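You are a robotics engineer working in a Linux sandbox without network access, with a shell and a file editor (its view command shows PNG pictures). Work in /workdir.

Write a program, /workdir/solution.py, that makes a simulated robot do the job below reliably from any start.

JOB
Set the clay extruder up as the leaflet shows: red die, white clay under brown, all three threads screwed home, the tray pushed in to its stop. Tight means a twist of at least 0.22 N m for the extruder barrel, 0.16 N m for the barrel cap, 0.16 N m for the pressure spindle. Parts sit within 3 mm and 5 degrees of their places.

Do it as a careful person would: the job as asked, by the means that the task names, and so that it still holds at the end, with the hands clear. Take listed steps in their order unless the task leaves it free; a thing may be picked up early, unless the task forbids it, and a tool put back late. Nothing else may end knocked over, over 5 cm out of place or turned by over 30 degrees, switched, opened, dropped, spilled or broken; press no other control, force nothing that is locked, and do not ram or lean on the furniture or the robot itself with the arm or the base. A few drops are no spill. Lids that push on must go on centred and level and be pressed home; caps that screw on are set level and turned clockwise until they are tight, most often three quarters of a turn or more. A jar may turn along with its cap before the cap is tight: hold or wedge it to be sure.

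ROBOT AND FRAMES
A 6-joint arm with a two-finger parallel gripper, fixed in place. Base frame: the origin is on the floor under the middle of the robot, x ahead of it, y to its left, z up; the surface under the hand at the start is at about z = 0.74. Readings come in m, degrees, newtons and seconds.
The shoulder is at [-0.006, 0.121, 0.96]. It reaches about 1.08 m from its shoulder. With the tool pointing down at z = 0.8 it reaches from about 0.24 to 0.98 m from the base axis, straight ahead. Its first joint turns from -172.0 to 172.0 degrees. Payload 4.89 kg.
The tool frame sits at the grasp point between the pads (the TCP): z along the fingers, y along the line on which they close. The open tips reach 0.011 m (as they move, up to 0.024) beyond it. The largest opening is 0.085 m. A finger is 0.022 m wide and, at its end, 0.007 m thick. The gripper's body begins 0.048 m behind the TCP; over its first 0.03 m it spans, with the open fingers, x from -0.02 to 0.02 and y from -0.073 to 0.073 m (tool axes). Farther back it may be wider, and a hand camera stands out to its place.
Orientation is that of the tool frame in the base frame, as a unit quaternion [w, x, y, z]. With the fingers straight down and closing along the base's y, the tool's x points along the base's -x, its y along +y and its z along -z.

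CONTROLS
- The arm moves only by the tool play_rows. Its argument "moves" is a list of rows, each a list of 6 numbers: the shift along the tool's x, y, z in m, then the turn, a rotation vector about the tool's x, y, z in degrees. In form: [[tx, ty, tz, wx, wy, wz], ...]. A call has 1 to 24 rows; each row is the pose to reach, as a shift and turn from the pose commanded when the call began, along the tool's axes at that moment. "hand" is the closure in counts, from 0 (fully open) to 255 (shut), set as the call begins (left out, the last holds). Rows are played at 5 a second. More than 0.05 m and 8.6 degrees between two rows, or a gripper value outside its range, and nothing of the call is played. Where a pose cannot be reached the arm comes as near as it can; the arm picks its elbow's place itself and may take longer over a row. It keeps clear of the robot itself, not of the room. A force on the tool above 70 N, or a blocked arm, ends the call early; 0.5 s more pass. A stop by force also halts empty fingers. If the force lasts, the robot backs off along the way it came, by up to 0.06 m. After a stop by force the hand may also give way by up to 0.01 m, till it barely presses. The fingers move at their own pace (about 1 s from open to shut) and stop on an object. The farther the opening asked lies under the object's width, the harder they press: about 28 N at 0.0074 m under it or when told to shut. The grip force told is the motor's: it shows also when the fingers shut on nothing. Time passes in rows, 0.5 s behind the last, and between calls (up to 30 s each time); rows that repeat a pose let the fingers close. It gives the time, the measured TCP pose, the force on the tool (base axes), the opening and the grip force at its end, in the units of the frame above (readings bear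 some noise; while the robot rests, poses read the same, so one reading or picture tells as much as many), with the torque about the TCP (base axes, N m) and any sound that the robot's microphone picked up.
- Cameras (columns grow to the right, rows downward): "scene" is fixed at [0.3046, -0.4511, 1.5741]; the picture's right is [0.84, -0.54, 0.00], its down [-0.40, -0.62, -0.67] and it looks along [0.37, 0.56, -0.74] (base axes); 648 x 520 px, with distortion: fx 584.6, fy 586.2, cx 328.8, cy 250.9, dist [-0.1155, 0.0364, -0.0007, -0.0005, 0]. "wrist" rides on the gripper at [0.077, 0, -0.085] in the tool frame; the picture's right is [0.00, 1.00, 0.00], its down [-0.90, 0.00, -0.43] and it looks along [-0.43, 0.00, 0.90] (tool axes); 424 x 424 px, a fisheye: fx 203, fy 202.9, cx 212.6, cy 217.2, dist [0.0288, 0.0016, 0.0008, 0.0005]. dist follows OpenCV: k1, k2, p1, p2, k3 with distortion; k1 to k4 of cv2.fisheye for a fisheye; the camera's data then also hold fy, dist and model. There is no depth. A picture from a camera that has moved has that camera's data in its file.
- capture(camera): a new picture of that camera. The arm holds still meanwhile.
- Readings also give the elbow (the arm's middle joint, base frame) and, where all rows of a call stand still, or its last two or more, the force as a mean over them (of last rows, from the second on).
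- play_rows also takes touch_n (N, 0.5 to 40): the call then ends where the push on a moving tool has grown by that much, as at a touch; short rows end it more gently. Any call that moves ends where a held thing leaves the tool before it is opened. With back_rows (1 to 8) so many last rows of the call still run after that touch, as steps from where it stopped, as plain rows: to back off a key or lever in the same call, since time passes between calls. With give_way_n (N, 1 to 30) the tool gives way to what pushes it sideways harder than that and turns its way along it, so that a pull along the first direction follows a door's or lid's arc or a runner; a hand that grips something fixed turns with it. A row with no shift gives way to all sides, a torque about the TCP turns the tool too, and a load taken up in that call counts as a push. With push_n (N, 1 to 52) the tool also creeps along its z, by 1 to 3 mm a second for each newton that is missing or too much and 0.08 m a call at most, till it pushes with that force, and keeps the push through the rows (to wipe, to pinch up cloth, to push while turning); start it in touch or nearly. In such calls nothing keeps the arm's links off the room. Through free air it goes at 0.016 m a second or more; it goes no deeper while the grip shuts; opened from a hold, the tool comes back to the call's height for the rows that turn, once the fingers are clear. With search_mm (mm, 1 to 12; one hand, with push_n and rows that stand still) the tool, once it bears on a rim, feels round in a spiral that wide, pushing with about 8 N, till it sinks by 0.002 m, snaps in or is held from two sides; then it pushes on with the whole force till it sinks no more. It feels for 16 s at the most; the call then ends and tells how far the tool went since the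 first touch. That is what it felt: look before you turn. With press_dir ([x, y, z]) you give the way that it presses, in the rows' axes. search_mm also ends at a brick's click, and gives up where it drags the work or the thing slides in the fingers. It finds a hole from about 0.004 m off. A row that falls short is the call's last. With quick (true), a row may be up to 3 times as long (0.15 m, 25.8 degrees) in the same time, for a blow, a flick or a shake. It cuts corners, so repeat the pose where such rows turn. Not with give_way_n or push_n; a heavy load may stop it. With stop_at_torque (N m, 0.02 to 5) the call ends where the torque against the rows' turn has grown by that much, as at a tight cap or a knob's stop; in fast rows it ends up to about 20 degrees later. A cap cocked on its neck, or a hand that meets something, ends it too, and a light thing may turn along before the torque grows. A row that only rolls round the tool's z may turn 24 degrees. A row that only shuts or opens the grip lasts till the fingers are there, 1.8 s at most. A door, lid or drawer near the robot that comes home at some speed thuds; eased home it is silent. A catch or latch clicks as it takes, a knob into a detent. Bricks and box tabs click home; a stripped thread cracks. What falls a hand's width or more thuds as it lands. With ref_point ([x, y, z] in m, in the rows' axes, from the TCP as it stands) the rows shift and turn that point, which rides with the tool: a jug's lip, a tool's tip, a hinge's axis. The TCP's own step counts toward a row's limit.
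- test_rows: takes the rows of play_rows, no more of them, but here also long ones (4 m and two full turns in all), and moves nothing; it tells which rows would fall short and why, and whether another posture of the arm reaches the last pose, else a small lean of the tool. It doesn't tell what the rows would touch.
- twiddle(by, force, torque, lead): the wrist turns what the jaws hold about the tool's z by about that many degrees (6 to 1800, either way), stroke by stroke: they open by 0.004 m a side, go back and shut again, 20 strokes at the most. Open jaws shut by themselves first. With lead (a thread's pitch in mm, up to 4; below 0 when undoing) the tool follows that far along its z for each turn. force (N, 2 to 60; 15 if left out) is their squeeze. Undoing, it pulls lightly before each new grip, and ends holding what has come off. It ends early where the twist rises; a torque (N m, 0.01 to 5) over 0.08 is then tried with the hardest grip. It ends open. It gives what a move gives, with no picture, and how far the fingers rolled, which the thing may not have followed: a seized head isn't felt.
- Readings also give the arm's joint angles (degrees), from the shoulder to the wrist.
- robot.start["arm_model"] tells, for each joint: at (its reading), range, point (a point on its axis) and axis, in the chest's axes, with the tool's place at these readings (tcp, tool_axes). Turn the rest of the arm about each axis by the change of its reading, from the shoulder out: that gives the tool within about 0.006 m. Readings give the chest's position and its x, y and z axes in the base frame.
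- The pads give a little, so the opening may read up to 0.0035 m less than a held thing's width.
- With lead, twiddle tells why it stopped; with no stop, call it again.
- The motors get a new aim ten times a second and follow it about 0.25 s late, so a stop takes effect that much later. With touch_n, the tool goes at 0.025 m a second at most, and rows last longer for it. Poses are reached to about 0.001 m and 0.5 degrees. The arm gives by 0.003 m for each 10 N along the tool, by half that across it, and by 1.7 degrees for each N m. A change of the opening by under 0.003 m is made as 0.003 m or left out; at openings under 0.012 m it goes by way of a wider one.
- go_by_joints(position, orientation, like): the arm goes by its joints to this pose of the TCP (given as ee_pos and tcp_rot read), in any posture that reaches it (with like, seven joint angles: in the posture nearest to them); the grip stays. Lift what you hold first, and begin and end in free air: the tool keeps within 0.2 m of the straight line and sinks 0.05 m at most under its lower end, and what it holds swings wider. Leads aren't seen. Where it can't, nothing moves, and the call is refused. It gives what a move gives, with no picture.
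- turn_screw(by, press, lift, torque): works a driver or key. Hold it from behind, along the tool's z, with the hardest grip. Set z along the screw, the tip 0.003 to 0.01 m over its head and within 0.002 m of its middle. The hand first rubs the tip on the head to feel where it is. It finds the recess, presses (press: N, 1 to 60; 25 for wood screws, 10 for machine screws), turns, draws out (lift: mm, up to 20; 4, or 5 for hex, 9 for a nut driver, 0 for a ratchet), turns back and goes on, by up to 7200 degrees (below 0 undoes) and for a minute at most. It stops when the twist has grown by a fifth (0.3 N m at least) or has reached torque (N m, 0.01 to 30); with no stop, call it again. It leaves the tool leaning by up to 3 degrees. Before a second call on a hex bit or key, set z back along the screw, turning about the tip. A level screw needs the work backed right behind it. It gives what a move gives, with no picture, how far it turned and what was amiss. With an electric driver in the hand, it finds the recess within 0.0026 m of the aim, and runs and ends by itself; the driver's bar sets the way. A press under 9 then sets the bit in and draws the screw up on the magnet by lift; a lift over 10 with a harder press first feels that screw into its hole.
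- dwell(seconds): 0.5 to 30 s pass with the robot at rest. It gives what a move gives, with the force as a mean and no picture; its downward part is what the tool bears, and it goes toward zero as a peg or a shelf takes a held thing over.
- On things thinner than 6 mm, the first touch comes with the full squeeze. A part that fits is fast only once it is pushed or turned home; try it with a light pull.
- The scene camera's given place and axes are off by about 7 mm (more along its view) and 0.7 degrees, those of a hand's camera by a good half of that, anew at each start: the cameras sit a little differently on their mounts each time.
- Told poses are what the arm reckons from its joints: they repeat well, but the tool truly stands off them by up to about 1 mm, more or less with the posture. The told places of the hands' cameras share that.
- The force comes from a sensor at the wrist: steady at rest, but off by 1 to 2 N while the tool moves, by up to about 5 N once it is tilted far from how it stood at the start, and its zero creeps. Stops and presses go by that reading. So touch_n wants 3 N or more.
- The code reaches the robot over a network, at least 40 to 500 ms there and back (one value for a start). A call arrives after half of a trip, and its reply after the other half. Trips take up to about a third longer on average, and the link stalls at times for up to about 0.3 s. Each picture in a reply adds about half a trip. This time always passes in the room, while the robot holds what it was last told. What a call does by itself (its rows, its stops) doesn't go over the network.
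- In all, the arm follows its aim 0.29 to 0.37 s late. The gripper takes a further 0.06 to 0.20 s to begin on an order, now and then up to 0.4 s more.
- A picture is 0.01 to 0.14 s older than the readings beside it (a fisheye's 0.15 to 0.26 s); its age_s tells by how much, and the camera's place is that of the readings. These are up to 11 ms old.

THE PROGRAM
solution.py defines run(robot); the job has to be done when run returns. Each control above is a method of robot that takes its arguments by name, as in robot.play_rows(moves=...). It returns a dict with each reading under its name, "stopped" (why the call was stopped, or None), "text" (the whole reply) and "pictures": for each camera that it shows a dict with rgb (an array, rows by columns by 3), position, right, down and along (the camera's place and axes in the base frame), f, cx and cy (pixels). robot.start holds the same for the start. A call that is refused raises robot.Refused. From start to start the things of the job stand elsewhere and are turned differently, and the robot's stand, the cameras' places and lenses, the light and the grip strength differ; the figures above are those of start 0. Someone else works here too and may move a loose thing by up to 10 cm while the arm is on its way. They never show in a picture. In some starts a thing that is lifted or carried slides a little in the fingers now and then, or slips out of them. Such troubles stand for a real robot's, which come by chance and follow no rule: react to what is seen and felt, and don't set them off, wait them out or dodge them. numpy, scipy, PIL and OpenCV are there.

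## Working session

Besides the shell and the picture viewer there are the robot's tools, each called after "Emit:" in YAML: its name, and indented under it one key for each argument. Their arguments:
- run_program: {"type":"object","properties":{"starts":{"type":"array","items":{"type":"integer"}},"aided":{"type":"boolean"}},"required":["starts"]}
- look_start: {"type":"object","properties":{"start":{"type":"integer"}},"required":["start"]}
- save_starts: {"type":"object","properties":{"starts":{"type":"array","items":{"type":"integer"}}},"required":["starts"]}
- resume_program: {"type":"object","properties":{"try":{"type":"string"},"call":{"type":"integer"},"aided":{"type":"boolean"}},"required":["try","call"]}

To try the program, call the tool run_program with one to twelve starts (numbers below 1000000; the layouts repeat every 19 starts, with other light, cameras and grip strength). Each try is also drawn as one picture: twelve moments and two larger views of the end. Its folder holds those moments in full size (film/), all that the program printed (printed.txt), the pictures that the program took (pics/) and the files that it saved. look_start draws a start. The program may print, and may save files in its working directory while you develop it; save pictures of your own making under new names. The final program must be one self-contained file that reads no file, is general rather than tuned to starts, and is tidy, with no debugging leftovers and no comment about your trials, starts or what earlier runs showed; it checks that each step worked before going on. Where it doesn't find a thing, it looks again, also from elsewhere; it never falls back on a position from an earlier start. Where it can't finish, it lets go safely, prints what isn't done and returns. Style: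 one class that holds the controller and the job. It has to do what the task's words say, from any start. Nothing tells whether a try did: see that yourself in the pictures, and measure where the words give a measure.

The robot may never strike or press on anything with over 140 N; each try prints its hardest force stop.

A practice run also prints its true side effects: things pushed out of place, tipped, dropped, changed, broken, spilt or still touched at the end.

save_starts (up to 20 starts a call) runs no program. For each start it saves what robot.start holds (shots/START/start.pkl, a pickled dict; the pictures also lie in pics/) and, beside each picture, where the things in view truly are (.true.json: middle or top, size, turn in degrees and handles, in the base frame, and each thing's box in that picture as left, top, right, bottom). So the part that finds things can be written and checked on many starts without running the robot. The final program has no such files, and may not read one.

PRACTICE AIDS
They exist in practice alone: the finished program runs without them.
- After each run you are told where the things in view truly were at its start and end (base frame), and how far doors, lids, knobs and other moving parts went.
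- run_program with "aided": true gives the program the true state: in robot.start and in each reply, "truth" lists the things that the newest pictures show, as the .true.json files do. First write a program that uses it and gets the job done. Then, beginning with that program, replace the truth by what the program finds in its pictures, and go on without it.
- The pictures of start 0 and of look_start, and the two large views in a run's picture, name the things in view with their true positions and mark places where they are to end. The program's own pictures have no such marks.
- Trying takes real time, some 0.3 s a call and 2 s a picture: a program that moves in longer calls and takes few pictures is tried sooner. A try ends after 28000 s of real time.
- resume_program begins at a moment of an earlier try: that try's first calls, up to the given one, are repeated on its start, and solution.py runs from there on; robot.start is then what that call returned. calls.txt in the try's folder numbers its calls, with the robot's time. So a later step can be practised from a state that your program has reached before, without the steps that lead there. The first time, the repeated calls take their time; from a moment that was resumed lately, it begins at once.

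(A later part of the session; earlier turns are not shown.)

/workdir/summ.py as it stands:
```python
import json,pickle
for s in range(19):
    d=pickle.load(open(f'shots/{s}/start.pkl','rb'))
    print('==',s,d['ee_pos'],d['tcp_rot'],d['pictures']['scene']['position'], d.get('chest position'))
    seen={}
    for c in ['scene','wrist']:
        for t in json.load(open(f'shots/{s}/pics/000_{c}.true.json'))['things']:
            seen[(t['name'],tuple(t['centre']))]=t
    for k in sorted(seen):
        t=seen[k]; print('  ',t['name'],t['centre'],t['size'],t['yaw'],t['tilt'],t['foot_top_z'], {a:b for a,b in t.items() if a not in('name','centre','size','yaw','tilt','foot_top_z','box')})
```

View /workdir/tmp/m0.png

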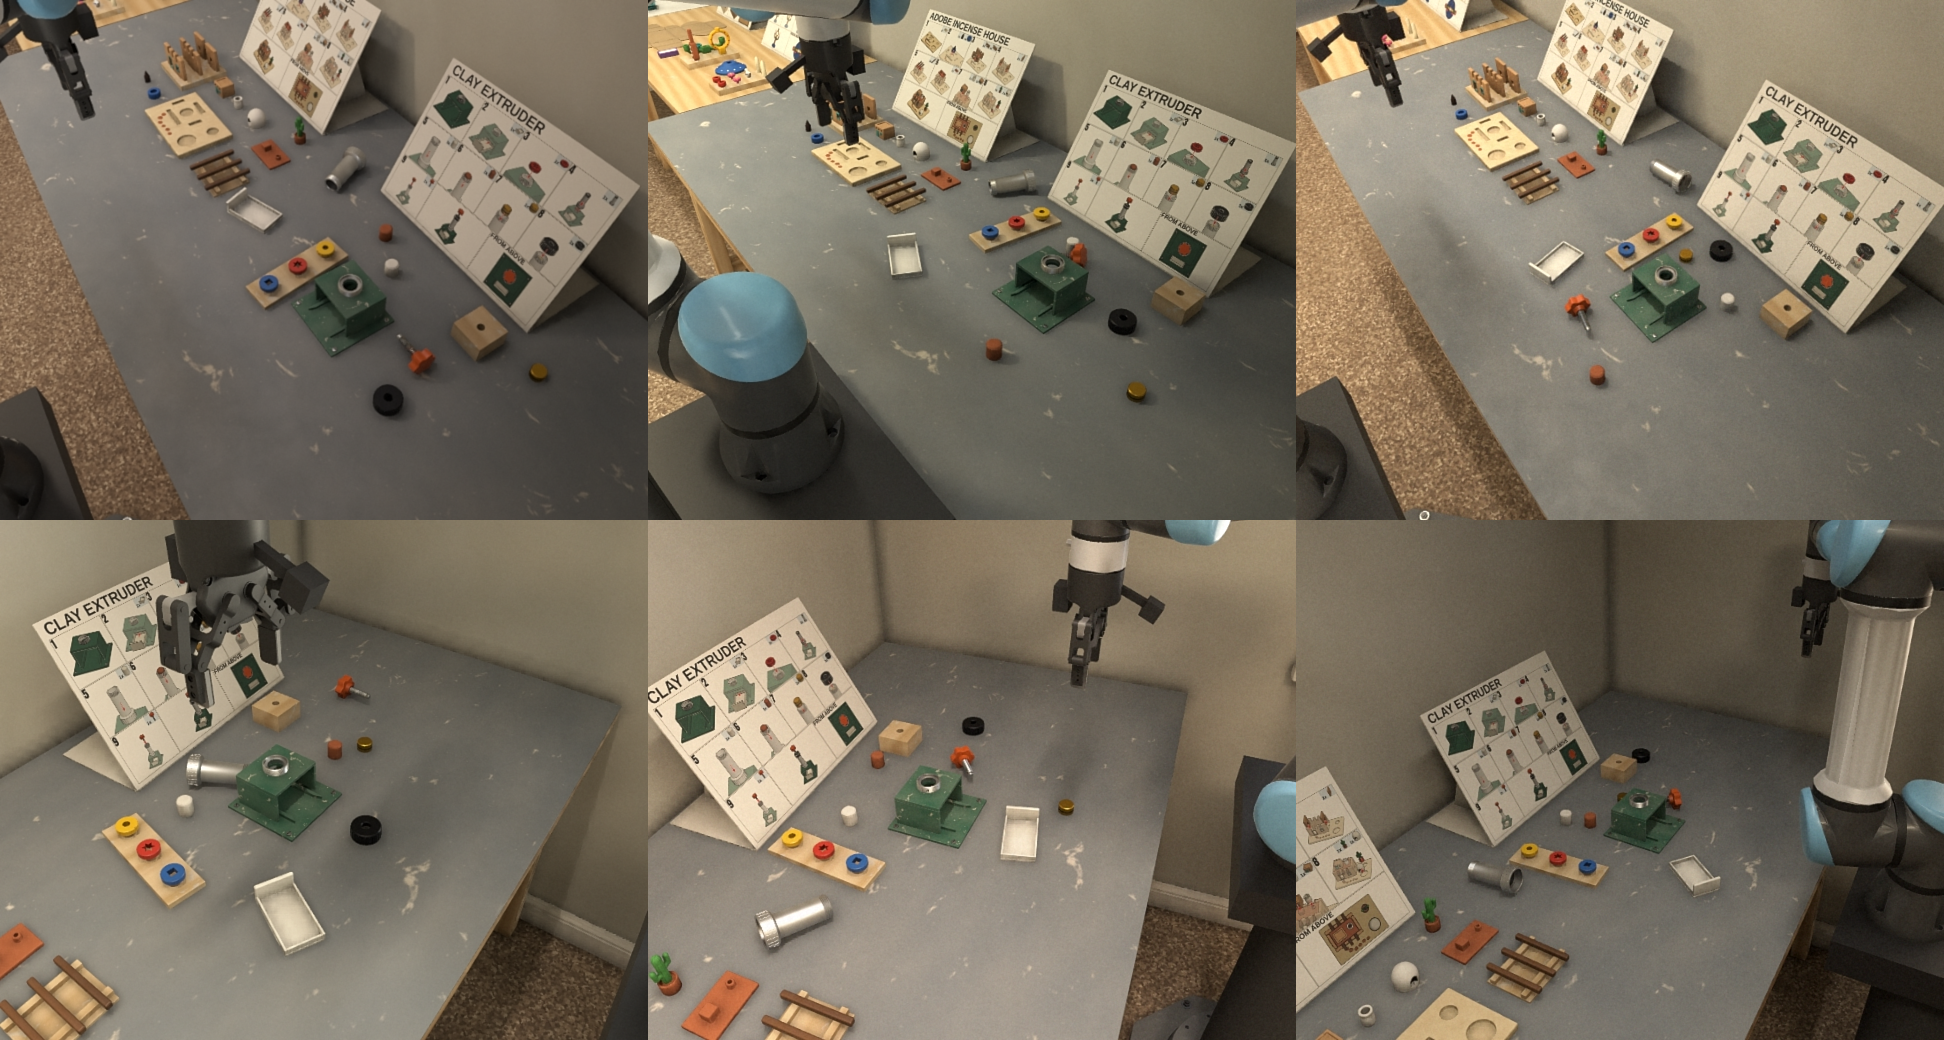

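View /workdir/tmp/m6.png

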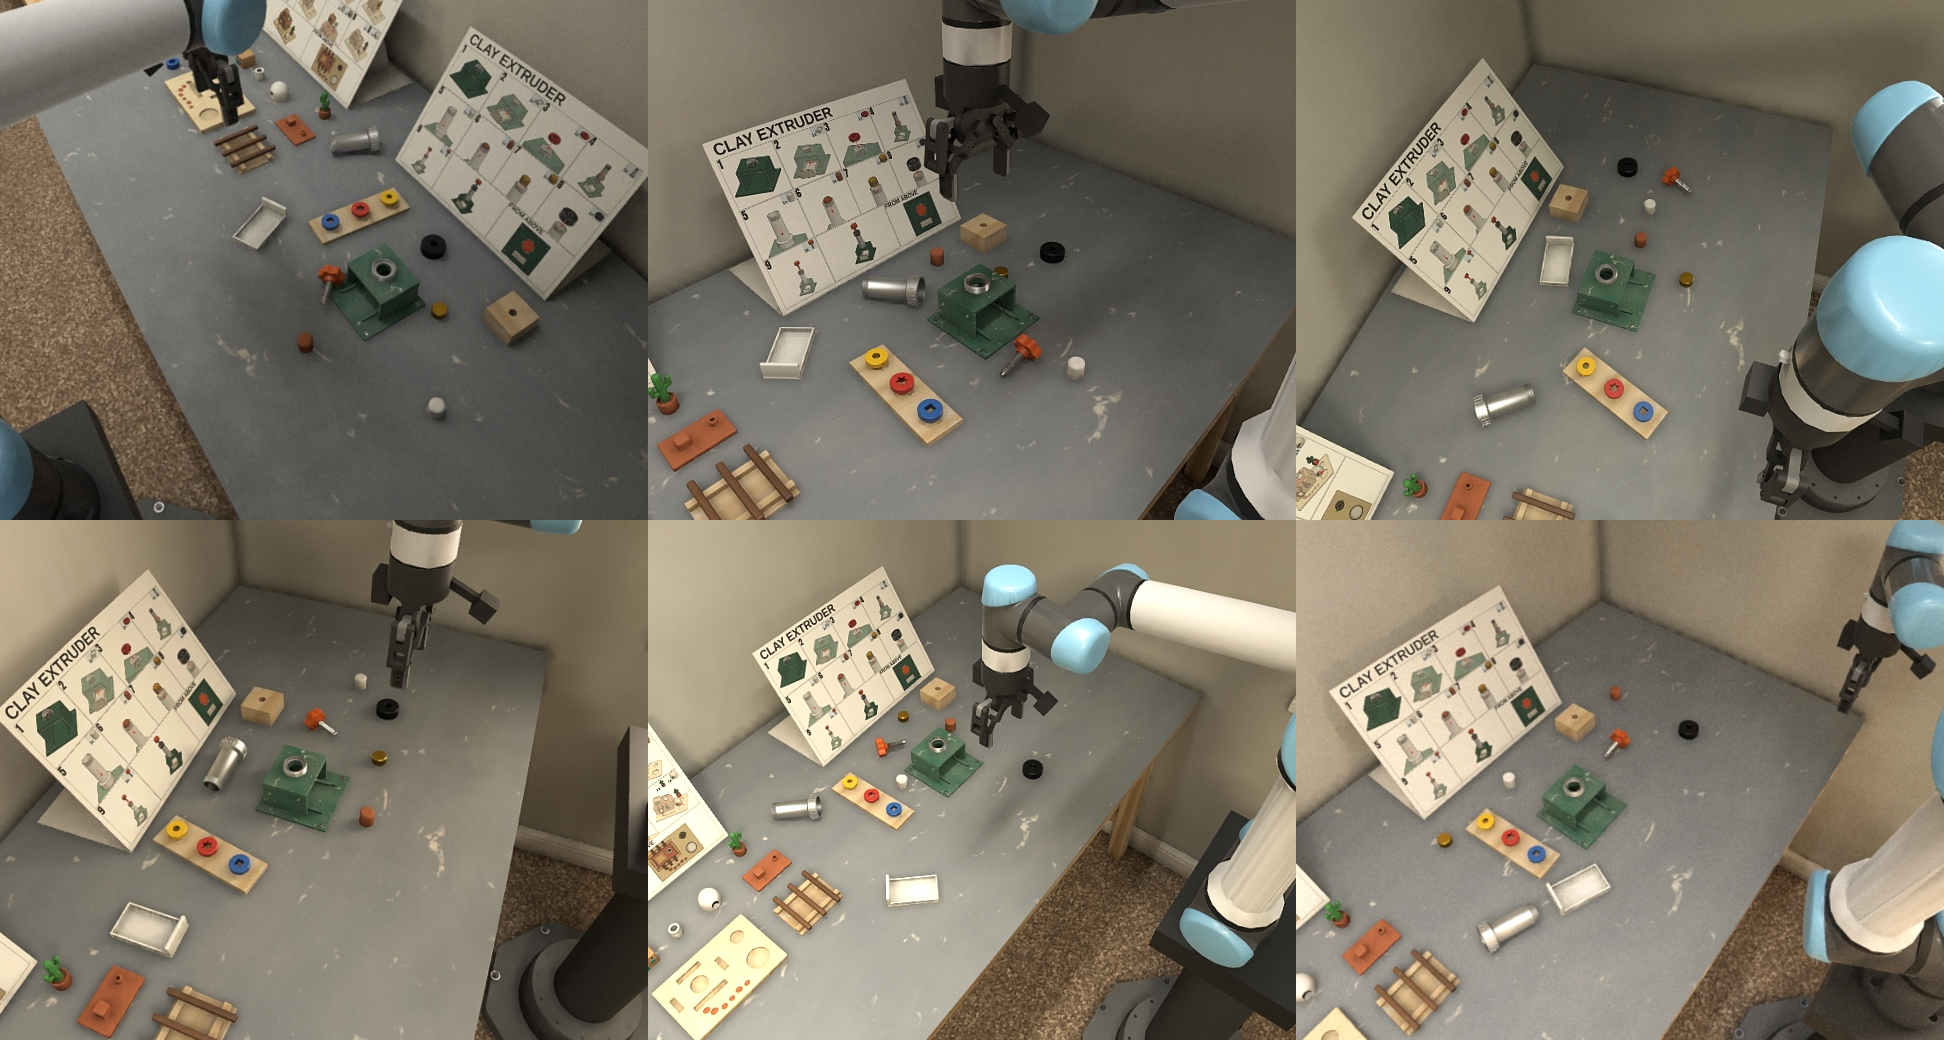

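View /workdir/tmp/m12.png

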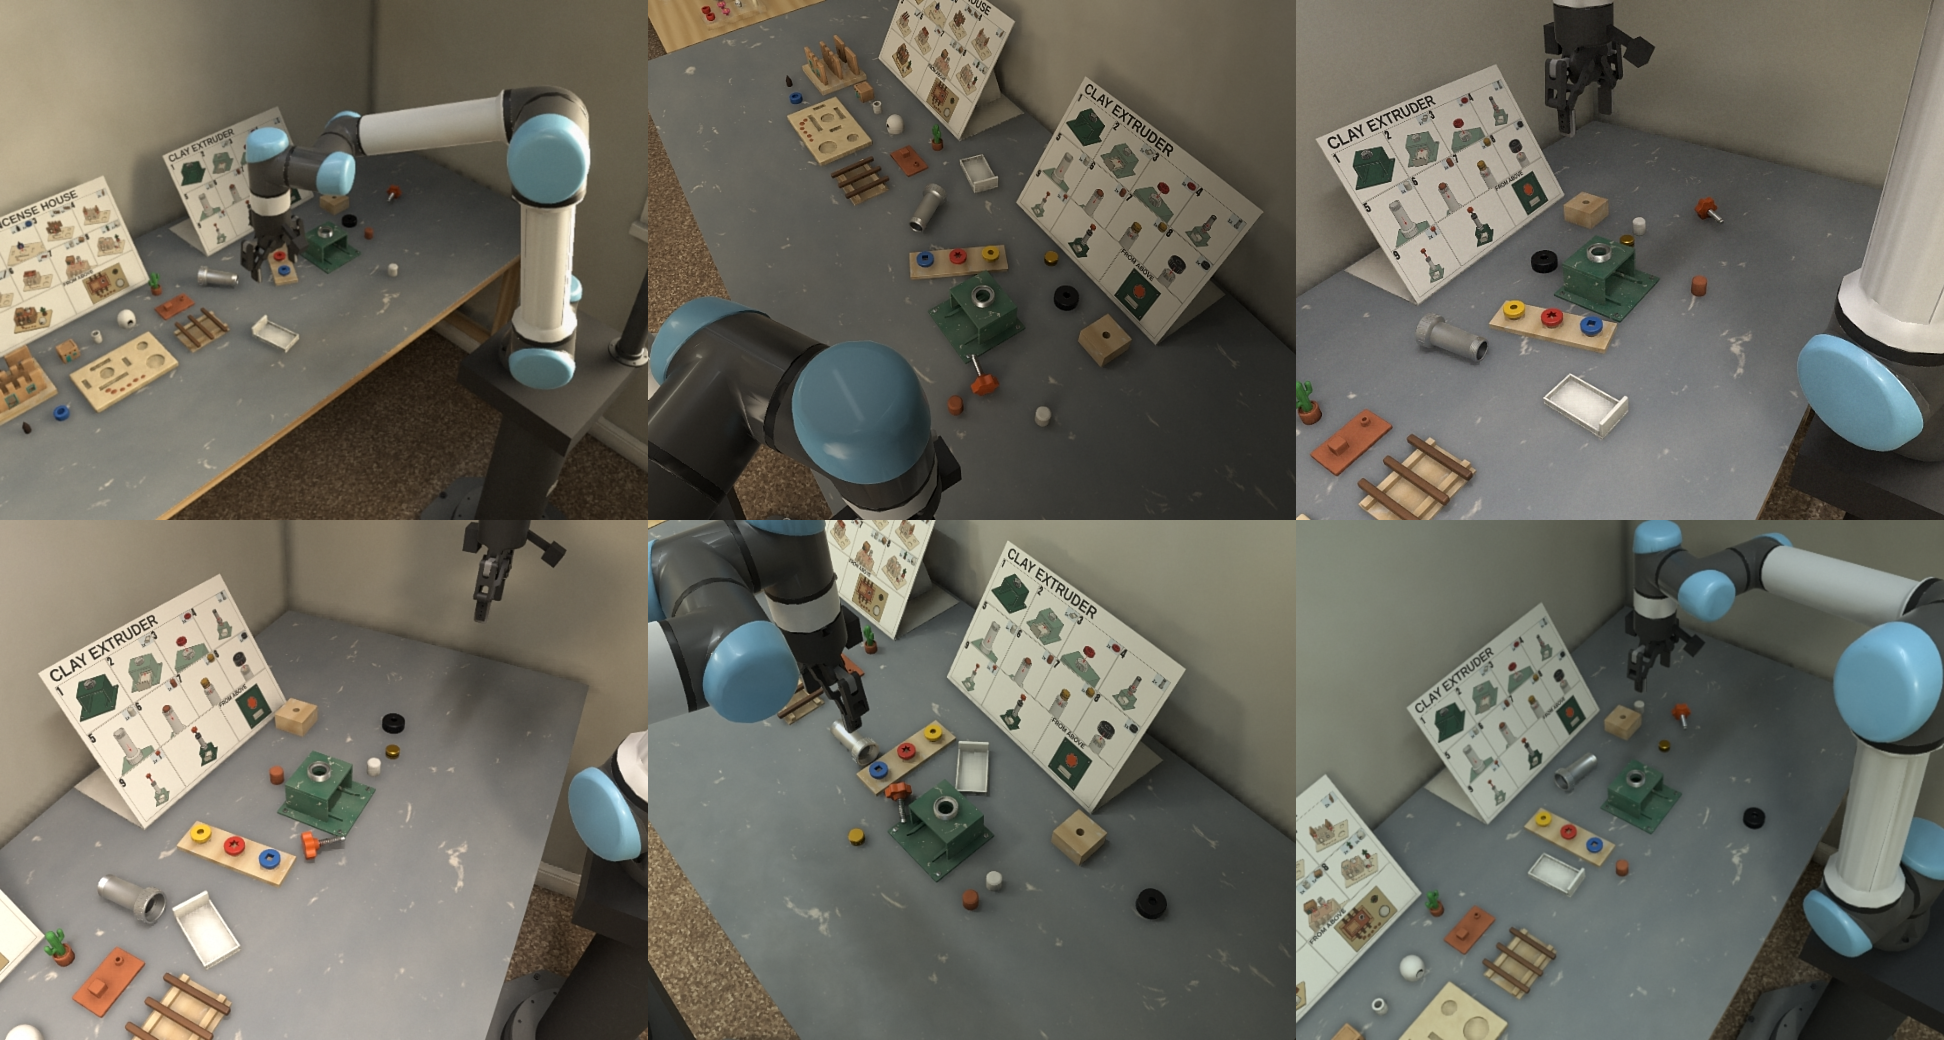

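View /workdir/tmp/leaf.png

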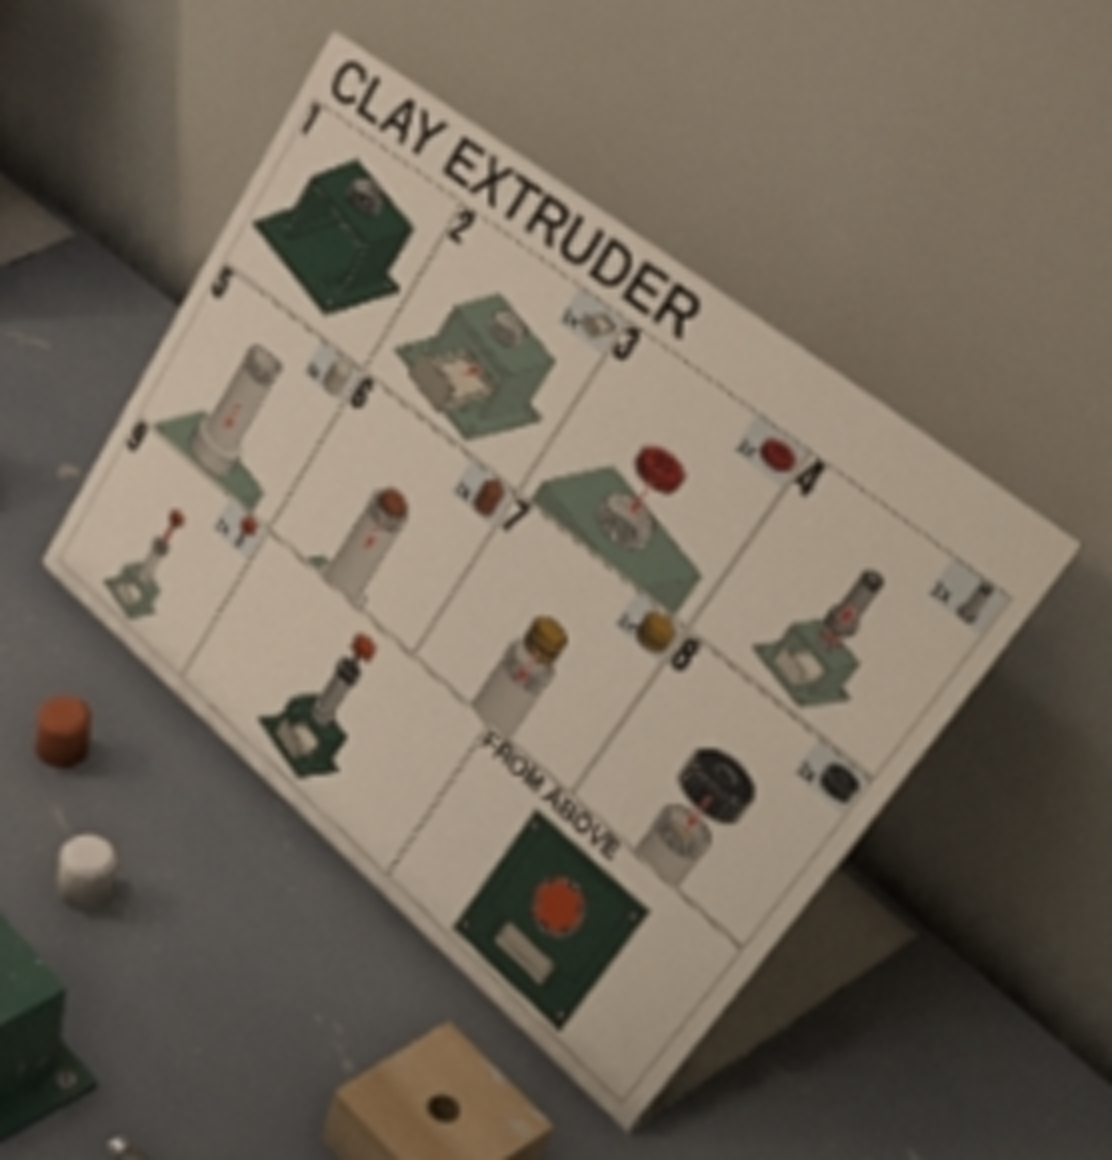

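```bash
cd /workdir; python3 summ.py > tmp/summ.txt; awk '/^== 12/,0' tmp/summ.txt | grep -v -E "roof|ribbed|coil|square" | cut -c1-110; grep -E "stand|block|leaflet" tmp/summ.txt
```

```text
== 12 [0.4754, 0.3805, 1.0223] [0.0, 0.0, 1.0, 0.0] [-0.3551  0.9792  1.8442] [-0.0001, -0.0, 0.96]
   barrel cap [0.765, -0.117, 0.75] [0.047, 0.047, 0.02] -2.0 0 [0.74, 0.76] {}
   brown clay roll [0.677, -0.11, 0.754] [0.025, 0.025, 0.029] 89.0 0 [0.74, 0.769] {}
   catch tray [0.546, 0.343, 0.755] [0.056, 0.1, 0.03] 105.0 0 [0.74, 0.77] {}
   extruder barrel [0.802, 0.328, 0.762] [0.051, 0.051, 0.1] -138.0 95 [0.733, 0.792] {}
   pressure spindle [0.76, -0.295, 0.761] [0.045, 0.043, 0.068] 25.0 90 [0.74, 0.783] {}
   star die [0.763, 0.152, 0.762] [0.034, 0.034, 0.009] -118.0 0 [0.758, 0.767] {}
   white clay roll [0.516, -0.038, 0.754] [0.025, 0.025, 0.029] -140.0 0 [0.74, 0.769] {}
== 13 [0.3654, -0.2428, 1.0522] [0.0, 0.0, 1.0, -0.001] [ 0.3531 -0.384   1.6456] [0.0001, 0.0, 0.9599]
   barrel cap [0.814, 0.017, 0.75] [0.047, 0.047, 0.02] 119.0 0 [0.74, 0.76] {}
   brass piston [0.848, 0.107, 0.748] [0.027, 0.027, 0.017] -110.0 0 [0.74, 0.757] {}
   brown clay roll [0.527, -0.05, 0.754] [0.025, 0.025, 0.029] -121.0 0 [0.74, 0.769] {}
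   catch tray [0.864, 0.389, 0.755] [0.056, 0.1, 0.03] -14.0 0 [0.74, 0.77] {}
   extruder barrel [0.705, 0.347, 0.762] [0.051, 0.051, 0.1] -146.0 95 [0.733, 0.792] {}
   pressure spindle [0.592, -0.024, 0.761] [0.045, 0.043, 0.068] -14.0 90 [0.74, 0.783] {}
   star die [0.693, 0.204, 0.762] [0.034, 0.034, 0.009] -118.0 0 [0.758, 0.767] {}
   white clay roll [0.635, -0.145, 0.754] [0.025, 0.025, 0.029] -99.0 0 [0.74, 0.769] {}
== 14 [0.5586, -0.049, 1.0511] [0.001, 0.001, 1.0, 0.0] [0.1362 0.5562 1.3338] [0.0001, -0.0001, 0.9599]
   barrel cap [0.68, -0.069, 0.75] [0.047, 0.047, 0.02] 102.0 0 [0.74, 0.76] {}
   brass piston [0.588, -0.201, 0.748] [0.027, 0.027, 0.017] 81.0 0 [0.74, 0.757] {}
   brown clay roll [0.413, -0.142, 0.754] [0.025, 0.025, 0.029] -66.0 0 [0.74, 0.769] {}
   catch tray [0.435, 0.158, 0.755] [0.056, 0.1, 0.03] -94.0 0 [0.74, 0.77] {}
   die board [0.568, 0.054, 0.749] [0.06, 0.19, 0.018] -76.0 0 [0.74, 0.758] {}
   extruder barrel [0.662, 0.17, 0.762] [0.051, 0.051, 0.1] -171.0 95 [0.733, 0.792] {}
   extruder leaflet [0.89, -0.079, 0.873] [0.42, 0.193, 0.265] -89.0 0 [0.74, 1.005] {}
   pressure spindle [0.484, -0.355, 0.761] [0.045, 0.043, 0.068] 56.0 90 [0.74, 0.783] {}
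   screw block [0.71, -0.245, 0.758] [0.064, 0.064, 0.036] -90.0 0 [0.74, 0.776] {}
   star die [0.568, 0.054, 0.762] [0.034, 0.034, 0.009] -76.0 0 [0.758, 0.767] {}
   white clay roll [0.591, -0.25, 0.754] [0.025, 0.025, 0.029] -12.0 0 [0.74, 0.769] {}
== 15 [0.4326, -0.1781, 1.044] [0.0, -0.001, 1.0, 0.0] [0.2755 0.683  1.443 ] [0.0001, 0.0, 0.9602]
   barrel cap [0.578, -0.176, 0.75] [0.047, 0.047, 0.02] 105.0 0 [0.74, 0.76] {}
   brass piston [0.546, -0.093, 0.748] [0.027, 0.027, 0.017] -69.0 0 [0.74, 0.757] {}
   brown clay roll [0.707, 0.071, 0.754] [0.025, 0.025, 0.029] 98.0 0 [0.74, 0.769] {}
   catch tray [0.63, 0.391, 0.755] [0.056, 0.1, 0.03] 63.0 0 [0.74, 0.77] {}
   extruder barrel [0.76, 0.403, 0.762] [0.051, 0.051, 0.1] 1.0 95 [0.733, 0.792] {}
   pressure spindle [0.553, 0.177, 0.761] [0.045, 0.043, 0.068] -48.0 90 [0.731, 0.792] {}
   screw block [0.76, -0.095, 0.758] [0.064, 0.064, 0.036] -90.0 0 [0.74, 0.776] {}
   star die [0.676, 0.249, 0.762] [0.034, 0.034, 0.009] -86.0 0 [0.758, 0.767] {}
   white clay roll [0.558, -0.03, 0.754] [0.025, 0.025, 0.029] -41.0 0 [0.74, 0.769] {}
== 16 [0.5578, 0.0589, 1.072] [0.0, -0.001, 1.0, 0.0] [ 0.3289 -0.4645  1.6579] [0.0, -0.0002, 0.9601]
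   barrel cap [0.809, -0.354, 0.75] [0.047, 0.047, 0.02] -134.0 0 [0.74, 0.76] {}
   brass piston [0.538, 0.063, 0.748] [0.027, 0.027, 0.017] 6.0 0 [0.74, 0.757] {}
   brown clay roll [0.601, -0.154, 0.754] [0.025, 0.025, 0.029] 6.0 0 [0.74, 0.769] {}
   catch tray [0.777, 0.034, 0.755] [0.056, 0.1, 0.03] 134.0 0 [0.74, 0.77] {}
   die board [0.71, 0.14, 0.749] [0.06, 0.19, 0.018] -90.0 0 [0.74, 0.758] {}
   extruder barrel [0.652, 0.228, 0.762] [0.051, 0.051, 0.1] 89.0 95 [0.733, 0.792] {}
   pressure spindle [0.631, 0.058, 0.757] [0.045, 0.043, 0.068] 149.0 78 [0.729, 0.785] {}
   star die [0.71, 0.14, 0.762] [0.034, 0.034, 0.009] -90.0 0 [0.758, 0.767] {}
   white clay roll [0.651, -0.156, 0.754] [0.025, 0.025, 0.029] -64.0 0 [0.74, 0.769] {}
== 17 [0.6174, -0.089, 1.0437] [0.0, -0.001, 1.0, 0.0] [0.139  0.7321 1.8283] [0.0001, 0.0001, 0.9599]
   barrel cap [0.37, -0.108, 0.75] [0.047, 0.047, 0.02] 42.0 0 [0.74, 0.76] {}
   brass piston [0.64, -0.189, 0.748] [0.027, 0.027, 0.017] 128.0 0 [0.74, 0.757] {}
   brown clay roll [0.536, 0.15, 0.754] [0.025, 0.025, 0.029] -47.0 0 [0.74, 0.769] {}
   catch tray [0.639, 0.23, 0.755] [0.056, 0.1, 0.03] -87.0 0 [0.74, 0.77] {}
   die board [0.674, 0.14, 0.749] [0.06, 0.19, 0.018] -88.0 0 [0.74, 0.758] {}
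   extruder barrel [0.76, -0.006, 0.762] [0.051, 0.051, 0.1] -97.0 95 [0.733, 0.792] {}
   extruder leaflet [0.936, -0.001, 0.873] [0.42, 0.193, 0.265] -90.0 0 [0.74, 1.005] {}
   pressure spindle [0.642, -0.279, 0.761] [0.045, 0.043, 0.068] 39.0 90 [0.74, 0.783] {}
   screw block [0.76, -0.195, 0.758] [0.064, 0.064, 0.036] -90.0 0 [0.74, 0.776] {}
   star die [0.674, 0.14, 0.762] [0.034, 0.034, 0.009] -88.0 0 [0.758, 0.767] {}
   white clay roll [0.757, -0.263, 0.754] [0.025, 0.025, 0.029] -163.0 0 [0.74, 0.769] {}
== 18 [0.551, 0.101, 1.0068] [0.0, 0.0, 1.0, 0.0] [ 0.3449 -0.4434  1.5993] [0.0001, -0.0001, 0.9599]
   barrel cap [0.768, -0.332, 0.75] [0.047, 0.047, 0.02] 17.0 0 [0.74, 0.76] {}
   brass piston [0.612, -0.125, 0.748] [0.027, 0.027, 0.017] -156.0 0 [0.74, 0.757] {}
   brown clay roll [0.677, -0.359, 0.754] [0.025, 0.025, 0.029] 64.0 0 [0.74, 0.769] {}
   catch tray [0.663, 0.273, 0.755] [0.056, 0.1, 0.03] 70.0 0 [0.74, 0.77] {}
   die board [0.729, 0.105, 0.749] [0.06, 0.19, 0.018] -74.0 0 [0.74, 0.758] {}
   extruder barrel [0.852, 0.261, 0.762] [0.051, 0.051, 0.1] 18.0 95 [0.733, 0.792] {}
   pressure spindle [0.752, -0.178, 0.761] [0.045, 0.043, 0.068] 77.0 90 [0.74, 0.783] {}
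   star die [0.729, 0.105, 0.762] [0.034, 0.034, 0.009] -74.0 0 [0.758, 0.767] {}
   white clay roll [0.866, 0.056, 0.754] [0.025, 0.025, 0.029] -87.0 0 [0.74, 0.769] {}
   extruder leaflet [0.938, -0.056, 0.873] [0.42, 0.193, 0.265] -89.0 0 [0.74, 1.005] {}
   screw block [0.76, -0.245, 0.758] [0.064, 0.064, 0.036] -90.0 0 [0.74, 0.776] {}
   extruder leaflet [0.89, -0.079, 0.873] [0.42, 0.193, 0.265] -89.0 0 [0.74, 1.005] {}
   screw block [0.71, -0.245, 0.758] [0.064, 0.064, 0.036] -90.0 0 [0.74, 0.776] {}
   screw block [0.76, -0.095, 0.758] [0.064, 0.064, 0.036] -90.0 0 [0.74, 0.776] {}
   extruder leaflet [0.936, -0.001, 0.873] [0.42, 0.193, 0.265] -90.0 0 [0.74, 1.005] {}
   screw block [0.76, -0.195, 0.758] [0.064, 0.064, 0.036] -90.0 0 [0.74, 0.776] {}
```

```bash
cd /workdir; cat > solution.py <<'E'
import numpy as np, os, sys, time
from scipy.spatial.transform import Rotation as Rot

def q2R(q): return Rot.from_quat([q[1],q[2],q[3],q[0]]).as_matrix()
DOWN=np.diag([-1.,1,-1])
def Rz(a): return Rot.from_euler('z',a,degrees=True).as_matrix()
def Ry(a): return Rot.from_euler('y',a,degrees=True).as_matrix()
CAMP=np.array([0.077,0,-0.085])
class A:
    def __init__(s,r):
        s.r=r; s.last=r.start
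        s.p=np.array(r.start['ee_pos']); s.R=q2R(r.start['tcp_rot'])
    def go(s,p,R,**k):
        p=np.array(p,float)
        while True:
            d=s.R.T@(p-s.p); w=Rot.from_matrix(s.R.T@R).as_rotvec(degrees=True)
            n=max(1,int(np.ceil(max(np.linalg.norm(d)/0.04,np.linalg.norm(w)/8))))
            m=min(n,23)
            rows=[list(np.r_[d,w]*(i+1)/n) for i in range(m)]
            rows.append(rows[-1])
            t=time.time()
            s.last=s.r.play_rows(moves=rows,**k)
            s.p=s.p+s.R@d*m/n; s.R=s.R@Rot.from_rotvec(w*m/n,degrees=True).as_matrix()
            print('go',np.round(s.p,4),s.last['ee_pos'],s.last['stopped'],list(s.last.get('pictures',{})),s.last['time'],round(time.time()-t,2),s.last['joint angles'])
            if m==n: break
    def look(s,tgt,dist,yaw,tilt):
        R=Rz(yaw)@Ry(tilt)@DOWN
        al=R@np.array([-0.43,0,0.9]); 
        ray=R@np.array([-0.15,0,0.99]); ray/=np.linalg.norm(ray)
        cam=np.array(tgt)-ray*dist
        s.go(cam-R@CAMP,R)
        t=time.time()
        o=s.r.capture(camera='wrist')
        print('cap',time.time()-t,o['time'])
def run(robot):
    print(os.getcwd(),os.listdir('.'),os.path.exists('/workdir/summ.py'),sys.version,os.cpu_count())
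    print([m for m in dir(robot) if not m.startswith('_')])
    a=A(robot)
    a.go([0.55,0.1,1.0],DOWN)
    print(a.last['text'])
    print(robot.capture(camera='scene')['text'])
    st=[0.665,0.025,0.79]
    a.look(st,0.2,0,0)
    a.look(st,0.15,0,0)
    a.look(st,0.16,0,-30)
    a.look(st,0.16,90,-20)
    a.look(st,0.16,170,0)
    a.look(st,0.16,0,0)
    a.look(st,0.16,-90,-20)
    a.look([0.632,0.142,0.76],0.16,0,0)
    a.look([0.637,0.318,0.755],0.15,0,0)
    a.look([0.637,0.318,0.755],0.15,20,-25)
    a.look([0.849,0.313,0.762],0.15,0,0)
    a.look([0.694,-0.11,0.761],0.2,0,0)
    a.look([0.694,-0.11,0.761],0.14,0,0)
    a.look([0.613,-0.156,0.75],0.13,0,0)
    a.look([0.81,-0.15,0.77],0.13,0,0)
    a.go([0.72,0,1.0],DOWN)
    R=Ry(-45)@DOWN
    a.go([0.8,0.08,0.95],R); robot.capture(camera='wrist')
    a.go([0.8,-0.08,0.95],R); robot.capture(camera='wrist')
    print(a.last['text'])
E
```

```text
(no output)
```

Emit:
run_program:
  starts: [0]
  aided: true

```text
start 0: the program crashed; ended at 5 s after 4 calls; force stops 0; side effects: none; picture: runs/002_start0/film.png
truly, at the start (base frame, m): star die middle [0.632, 0.142, 0.762], turned -84.0 degrees; white clay roll middle [0.775, 0.05, 0.754], turned 10.0 degrees; brown clay roll middle [0.818, 0.125, 0.754], turned 77.0 degrees; brass piston middle [0.844, -0.252, 0.748], turned 148.0 degrees; catch tray middle [0.637, 0.318, 0.755], turned -160.0 degrees; extruder barrel middle [0.849, 0.313, 0.762], turned -156.0 degrees; barrel cap middle [0.613, -0.156, 0.75], turned 177.0 degrees; pressure spindle middle [0.694, -0.11, 0.761], turned 1.0 degrees; roof beam middle [0.632, 0.427, 0.759], turned 0.0 degrees; square die middle [0.568, 0.135, 0.762], turned -84.0 degrees;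 roof beam middle [0.632, 0.465, 0.759], turned 0.0 degrees
truly, at the end (base frame, m): star die middle [0.632, 0.142, 0.762], turned -84.0 degrees; white clay roll middle [0.775, 0.05, 0.754], turned 10.0 degrees; brown clay roll middle [0.818, 0.125, 0.754], turned 77.0 degrees; brass piston middle [0.844, -0.252, 0.748], turned 148.0 degrees; catch tray middle [0.637, 0.318, 0.755], turned -160.0 degrees; extruder barrel middle [0.849, 0.313, 0.762], turned -156.0 degrees; barrel cap middle [0.613, -0.156, 0.75], turned 177.0 degrees; pressure spindle middle [0.694, -0.11, 0.761], turned 1.0 degrees; coil die middle [0.695, 0.149, 0.762], turned -84.0 degrees; die board middle [0.632, 0.142, 0.749], turned -84.0 degrees; square die middle [0.568, 0.135, 0.762], turned -84.0 degrees; screw block middle [0.81, -0.145, 0.758], turned -90.0 degrees; extruder leaflet middle [0.984, 0.025, 0.873], turned -90.0 degrees; roof beam middle [0.632, 0.427, 0.759], turned 0.0 degrees
/workdir/runs/002_start0 ['.link', 'solution.py', 'printed.txt', 'pics'] True 3.13.15 (main, Aug  5 2026, 12:25:43) [GCC 15.3.0] 2
['Refused', 'start']
go [0.55 0.1  1.  ] [0.5501, 0.0999, 1.0004] None [] 2.4 0.4 [-4.1, 2.2, 0.0, 109.0, 111.2, 89.9, -4.2]
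time: 2.4
ee_pos: [0.5501, 0.0999, 1.0004]
tcp_rot: [0.0, -0.002, 1.0, 0.001]
wrist_force: [-0.5, 0.2, 0.3]
torque: [-0.02, -0.06, 0.02]
grip_width: 0.0853
finger_force: 0.0
joint angles: [-4.1, 2.2, 0.0, 109.0, 111.2, 89.9, -4.2]
elbow: [0.0769, 0.006, 1.385]
joints allow a turn about the tool's z of: [180.0, -170.0]
chest position: [0.0, -0.0, 0.9601]
chest axes: [[1.0, -0.0001, 0.0], [0.0001, 1.0, 0.0], [0.0, 0.0, 1.0]]
taken
go [0.712  0.025  0.9027] [0.7123, 0.025, 0.9032] None [] 4.6 0.33 [-9.7, 27.6, 0.0, 91.6, 119.2, 89.9, -9.8]
Traceback (most recent call last):
  File "solution.py", line 43, in run
    a.look(st,0.2,0,0)
    ~~~~~~^^^^^^^^^^^^
  File "solution.py", line 34, in look
    print('cap',time.time()-t,o['time'])
                              ~^^^^^^^^
KeyError: 'time'
```

```bash
cd /workdir; sed -i "s/print('cap',time.time()-t,o\['time'\])/print('cap',time.time()-t,list(o),[(x['name'],x['centre']) for x in o['truth']] if isinstance(o.get('truth'),list) else o.get('truth'))/" solution.py; ls runs/002_start0 runs/002_start0/*/; cat runs/002_start0/calls.txt | cut -c1-200
```

```text
runs/002_start0:
calls.txt
film
film.png
pics
printed.txt
solution.py

runs/002_start0/film/:
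00_0s.png
01_0s.png
02_0s.png
03_2s.png
04_2s.png
05_2s.png
06_2s.png
07_2s.png
08_2s.png
09_5s.png
10_5s.png
11_5s.png

runs/002_start0/pics/:
000_scene.json
000_scene.png
000_wrist.json
000_wrist.png
002_scene.json
002_scene.png
004_wrist.json
004_wrist.png
1 2.4 s play_rows
2 2.5 s capture
3 4.6 s play_rows
4 4.6 s capture
```

Emit:
run_program:
  starts: [0]
  aided: true

```text
start 0: the program ran to its end; ended at 47 s after 37 calls; force stops 0; side effects: none; picture: runs/003_start0/film.png
truly, at the start (base frame, m): star die middle [0.632, 0.142, 0.762], turned -84.0 degrees; white clay roll middle [0.775, 0.05, 0.754], turned 10.0 degrees; brown clay roll middle [0.818, 0.125, 0.754], turned 77.0 degrees; brass piston middle [0.844, -0.252, 0.748], turned 148.0 degrees; catch tray middle [0.637, 0.318, 0.755], turned -160.0 degrees; extruder barrel middle [0.849, 0.313, 0.762], turned -156.0 degrees; barrel cap middle [0.613, -0.156, 0.75], turned 177.0 degrees; pressure spindle middle [0.694, -0.11, 0.761], turned 1.0 degrees; roof beam middle [0.632, 0.427, 0.759], turned 0.0 degrees; square die middle [0.568, 0.135, 0.762], turned -84.0 degrees; roof beam middle [0.632, 0.465, 0.759], turned 0.0 degrees
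truly, at the end (base frame, m): white clay roll middle [0.775, 0.05, 0.754], turned 10.0 degrees; brown clay roll middle [0.818, 0.125, 0.754], turned 77.0 degrees; brass piston middle [0.844, -0.252, 0.748], turned 148.0 degrees; catch tray middle [0.637, 0.318, 0.755], turned -160.0 degrees; extruder barrel middle [0.849, 0.313, 0.762], turned -156.0 degrees; barrel cap middle [0.613, -0.156, 0.75], turned 177.0 degrees; pressure spindle middle [0.694, -0.11, 0.761], turned 1.0 degrees; screw block middle [0.81, -0.145, 0.758], turned -90.0 degrees; extruder leaflet middle [0.978, -0.03, 0.873], turned -85.0 degrees; die board middle [0.632, 0.142, 0.749], turned -84.0 degrees
2]), ('barrel cap', [0.613, -0.156, 0.75]), ('pressure spindle', [0.694, -0.11, 0.761]), ('screw block', [0.81, -0.145, 0.758]), ('extruder leaflet', [0.978, -0.03, 0.873]), ('coil die', [0.695, 0.149, 0.762]), ('die board', [0.632, 0.142, 0.749]), ('square die', [0.568, 0.135, 0.762])]
go [ 0.6705 -0.156   0.7935] [0.6555, -0.1577, 0.7908] None [] 38.2 0.25 [-27.5, 33.2, 0.0, 102.6, 134.6, 89.7, -22.6]
cap 0.47238612174987793 ['stopped', 'text', 'taken', 'truth', 'pictures'] [('star die', [0.632, 0.142, 0.762]), ('white clay roll', [0.775, 0.05, 0.754]), ('brown clay roll', [0.818, 0.125, 0.754]), ('brass piston', [0.844, -0.252, 0.748]), ('catch tray', [0.637, 0.318, 0.755]), ('extruder barrel', [0.849, 0.313, 0.762]), ('barrel cap', [0.613, -0.156, 0.75]), ('pressure spindle', [0.694, -0.11, 0.761]), ('screw block', [0.81, -0.145, 0.758]), ('die board', [0.632, 0.142, 0.749]), ('square die', [0.568, 0.135, 0.762]), ('coil die', [0.695, 0.149, 0.762]), ('extruder leaflet', [0.978, -0.03, 0.873])]
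go [ 0.8675 -0.15    0.8135] [0.8527, -0.1694, 0.808] None [] 40.1 0.3 [-21.7, 54.2, 0.0, 59.2, 112.2, 89.6, -16.8]
cap 0.3335144519805908 ['stopped', 'text', 'taken', 'truth', 'pictures'] [('star die', [0.632, 0.142, 0.762]), ('white clay roll', [0.775, 0.05, 0.754]), ('brown clay roll', [0.818, 0.125, 0.754]), ('brass piston', [0.844, -0.252, 0.748]), ('catch tray', [0.637, 0.318, 0.755]), ('extruder barrel', [0.849, 0.313, 0.762]), ('barrel cap', [0.613, -0.156, 0.75]), ('pressure spindle', [0.694, -0.11, 0.761]), ('screw block', [0.81, -0.145, 0.758]), ('extruder leaflet', [0.978, -0.03, 0.873]), ('coil die', [0.695, 0.149, 0.762]), ('die board', [0.632, 0.142, 0.749]), ('square die', [0.568, 0.135, 0.762])]
go [0.72 0.   1.  ] [0.7218, -0.0102, 0.9986] None [] 42.7 0.43 [-12.8, 24.3, 0.0, 81.2, 104.4, 89.4, -7.9]
go [0.8  0.08 0.95] [0.8081, 0.0634, 0.9485] None [] 44.7 0.38 [-5.8, 30.6, 0.0, 103.5, 177.9, 88.8, 0.0]
go [ 0.8  -0.08  0.95] [0.7935, -0.0967, 0.9465] None [] 46.6 0.36 [-22.1, 29.1, 0.0, 106.2, 177.8, 77.6, -11.9]
time: 46.6
ee_pos: [0.7935, -0.0967, 0.9465]
tcp_rot: [0.375, 0.043, 0.926, -0.009]
wrist_force: [2.1, 2.8, -0.1]
torque: [-0.24, 0.19, -0.3]
grip_width: 0.0853
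finger_force: 0.0
joint angles: [-22.1, 29.1, 0.0, 106.2, 177.8, 77.6, -11.9]
elbow: [0.2541, -0.071, 1.3311]
joints allow a turn about the tool's z of: [180.0, -160.0]
chest position: [0.0, -0.0, 0.9601]
chest axes: [[1.0, -0.0001, 0.0], [0.0001, 1.0, 0.0], [0.0, 0.0, 1.0]]
```

```bash
cd /workdir; grep ^go runs/003_start0/printed.txt; python3 -c "
import cv2,glob,numpy as np
fs=sorted(glob.glob('runs/003_start0/pics/*wrist.png'))[1:]
print(fs)
ims=[cv2.imread(f) for f in fs]
def c(i): return cv2.resize(i[60:330,77:347],None,fx=2.4,fy=2.4,interpolation=cv2.INTER_CUBIC)
g=[c(i) for i in ims]
cv2.imwrite('tmp/a.png',np.vstack([np.hstack(g[1:4]),np.hstack(g[4:7])]))
cv2.imwrite('tmp/b.png',np.vstack([np.hstack(g[7:10]),np.hstack([g[10],g[12],g[13]])]))
cv2.imwrite('tmp/c.png',np.hstack([cv2.resize(i,None,fx=2.2,fy=2.2,interpolation=cv2.INTER_CUBIC) for i in ims[-2:]]))
"
```

```text
go [0.55 0.1  1.  ] [0.55, 0.1, 1.0001] None [] 2.4 0.45 [-4.0, 2.2, 0.0, 109.1, 111.3, 89.9, -4.2]
go [0.712  0.025  0.9027] [0.7121, 0.0247, 0.9027] None [] 4.5 0.38 [-9.7, 27.6, 0.0, 91.7, 119.3, 89.9, -9.9]
go [0.7195 0.025  0.8533] [0.7197, 0.0252, 0.8533] None [] 5.9 0.24 [-9.6, 32.0, 0.0, 93.0, 125.0, 89.9, -9.7]
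go [0.6743 0.025  0.8799] [0.6744, 0.0246, 0.8803] None [] 7.6 0.31 [-12.9, 21.4, 0.0, 122.2, 173.3, 83.6, -11.4]
go [0.665  0.0498 0.8769] [0.6649, 0.0502, 0.8767] None [] 10.9 0.6 [-15.9, 24.5, 0.0, 101.9, 120.6, 70.7, -107.1]
go [0.6128 0.0342 0.8632] [0.6161, 0.0362, 0.864] None [] 13.8 0.51 [-10.5, 19.9, 0.0, 110.1, 128.9, 89.4, -175.3]
go [0.718  0.025  0.8632] [0.7205, 0.0174, 0.8625] None [] 19.2 0.89 [-10.4, 31.7, 0.0, 91.6, 122.2, 89.5, -5.3]
go [6.650e-01 2.000e-04 8.769e-01] [0.6655, -0.0025, 0.8763] None [] 22.5 0.45 [-5.3, 26.7, 0.0, 99.8, 125.8, 109.3, 89.8]
go [0.685  0.142  0.8332] [0.6979, 0.1371, 0.8346] None [] 25.8 0.46 [-0.1, 32.8, 0.0, 94.7, 126.6, 88.9, 5.1]
go [0.6915 0.318  0.8183] [0.7201, 0.3125, 0.822] None [] 27.7 0.28 [14.3, 42.5, 0.0, 79.6, 121.5, 88.7, 19.7]
go [0.6583 0.3258 0.8354] [0.6877, 0.3228, 0.8395] None [] 29.4 0.25 [16.2, 34.4, 0.0, 104.0, 163.1, 89.7, 2.0]
go [0.9035 0.313  0.8253] [0.9302, 0.2879, 0.8251] None [] 32.0 0.38 [9.7, 81.4, 0.0, 2.0, 82.6, 89.1, 14.7]
go [ 0.741  -0.11    0.8737] [0.7313, -0.1194, 0.8708] None [] 35.4 0.62 [-21.6, 33.7, 0.0, 86.8, 119.3, 89.5, -16.7]
go [ 0.75   -0.11    0.8144] [0.7394, -0.1191, 0.8114] None [] 36.7 0.2 [-21.3, 39.0, 0.0, 87.8, 125.6, 89.6, -16.4]
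go [ 0.6705 -0.156   0.7935] [0.6555, -0.1577, 0.7908] None [] 38.2 0.25 [-27.5, 33.2, 0.0, 102.6, 134.6, 89.7, -22.6]
go [ 0.8675 -0.15    0.8135] [0.8527, -0.1694, 0.808] None [] 40.1 0.3 [-21.7, 54.2, 0.0, 59.2, 112.2, 89.6, -16.8]
go [0.72 0.   1.  ] [0.7218, -0.0102, 0.9986] None [] 42.7 0.43 [-12.8, 24.3, 0.0, 81.2, 104.4, 89.4, -7.9]
go [0.8  0.08 0.95] [0.8081, 0.0634, 0.9485] None [] 44.7 0.38 [-5.8, 30.6, 0.0, 103.5, 177.9, 88.8, 0.0]
go [ 0.8  -0.08  0.95] [0.7935, -0.0967, 0.9465] None [] 46.6 0.36 [-22.1, 29.1, 0.0, 106.2, 177.8, 77.6, -11.9]
['runs/003_start0/pics/004_wrist.png', 'runs/003_start0/pics/006_wrist.png', 'runs/003_start0/pics/009_wrist.png', 'runs/003_start0/pics/011_wrist.png', 'runs/003_start0/pics/014_wrist.png', 'runs/003_start0/pics/017_wrist.png', 'runs/003_start0/pics/019_wrist.png', 'runs/003_start0/pics/022_wrist.png', 'runs/003_start0/pics/024_wrist.png', 'runs/003_start0/pics/026_wrist.png', 'runs/003_start0/pics/029_wrist.png', 'runs/003_start0/pics/031_wrist.png', 'runs/003_start0/pics/033_wrist.png', 'runs/003_start0/pics/036_wrist.png', 'runs/003_start0/pics/038_wrist.png', 'runs/003_start0/pics/042_wrist.png', 'runs/003_start0/pics/044_wrist.png']
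```

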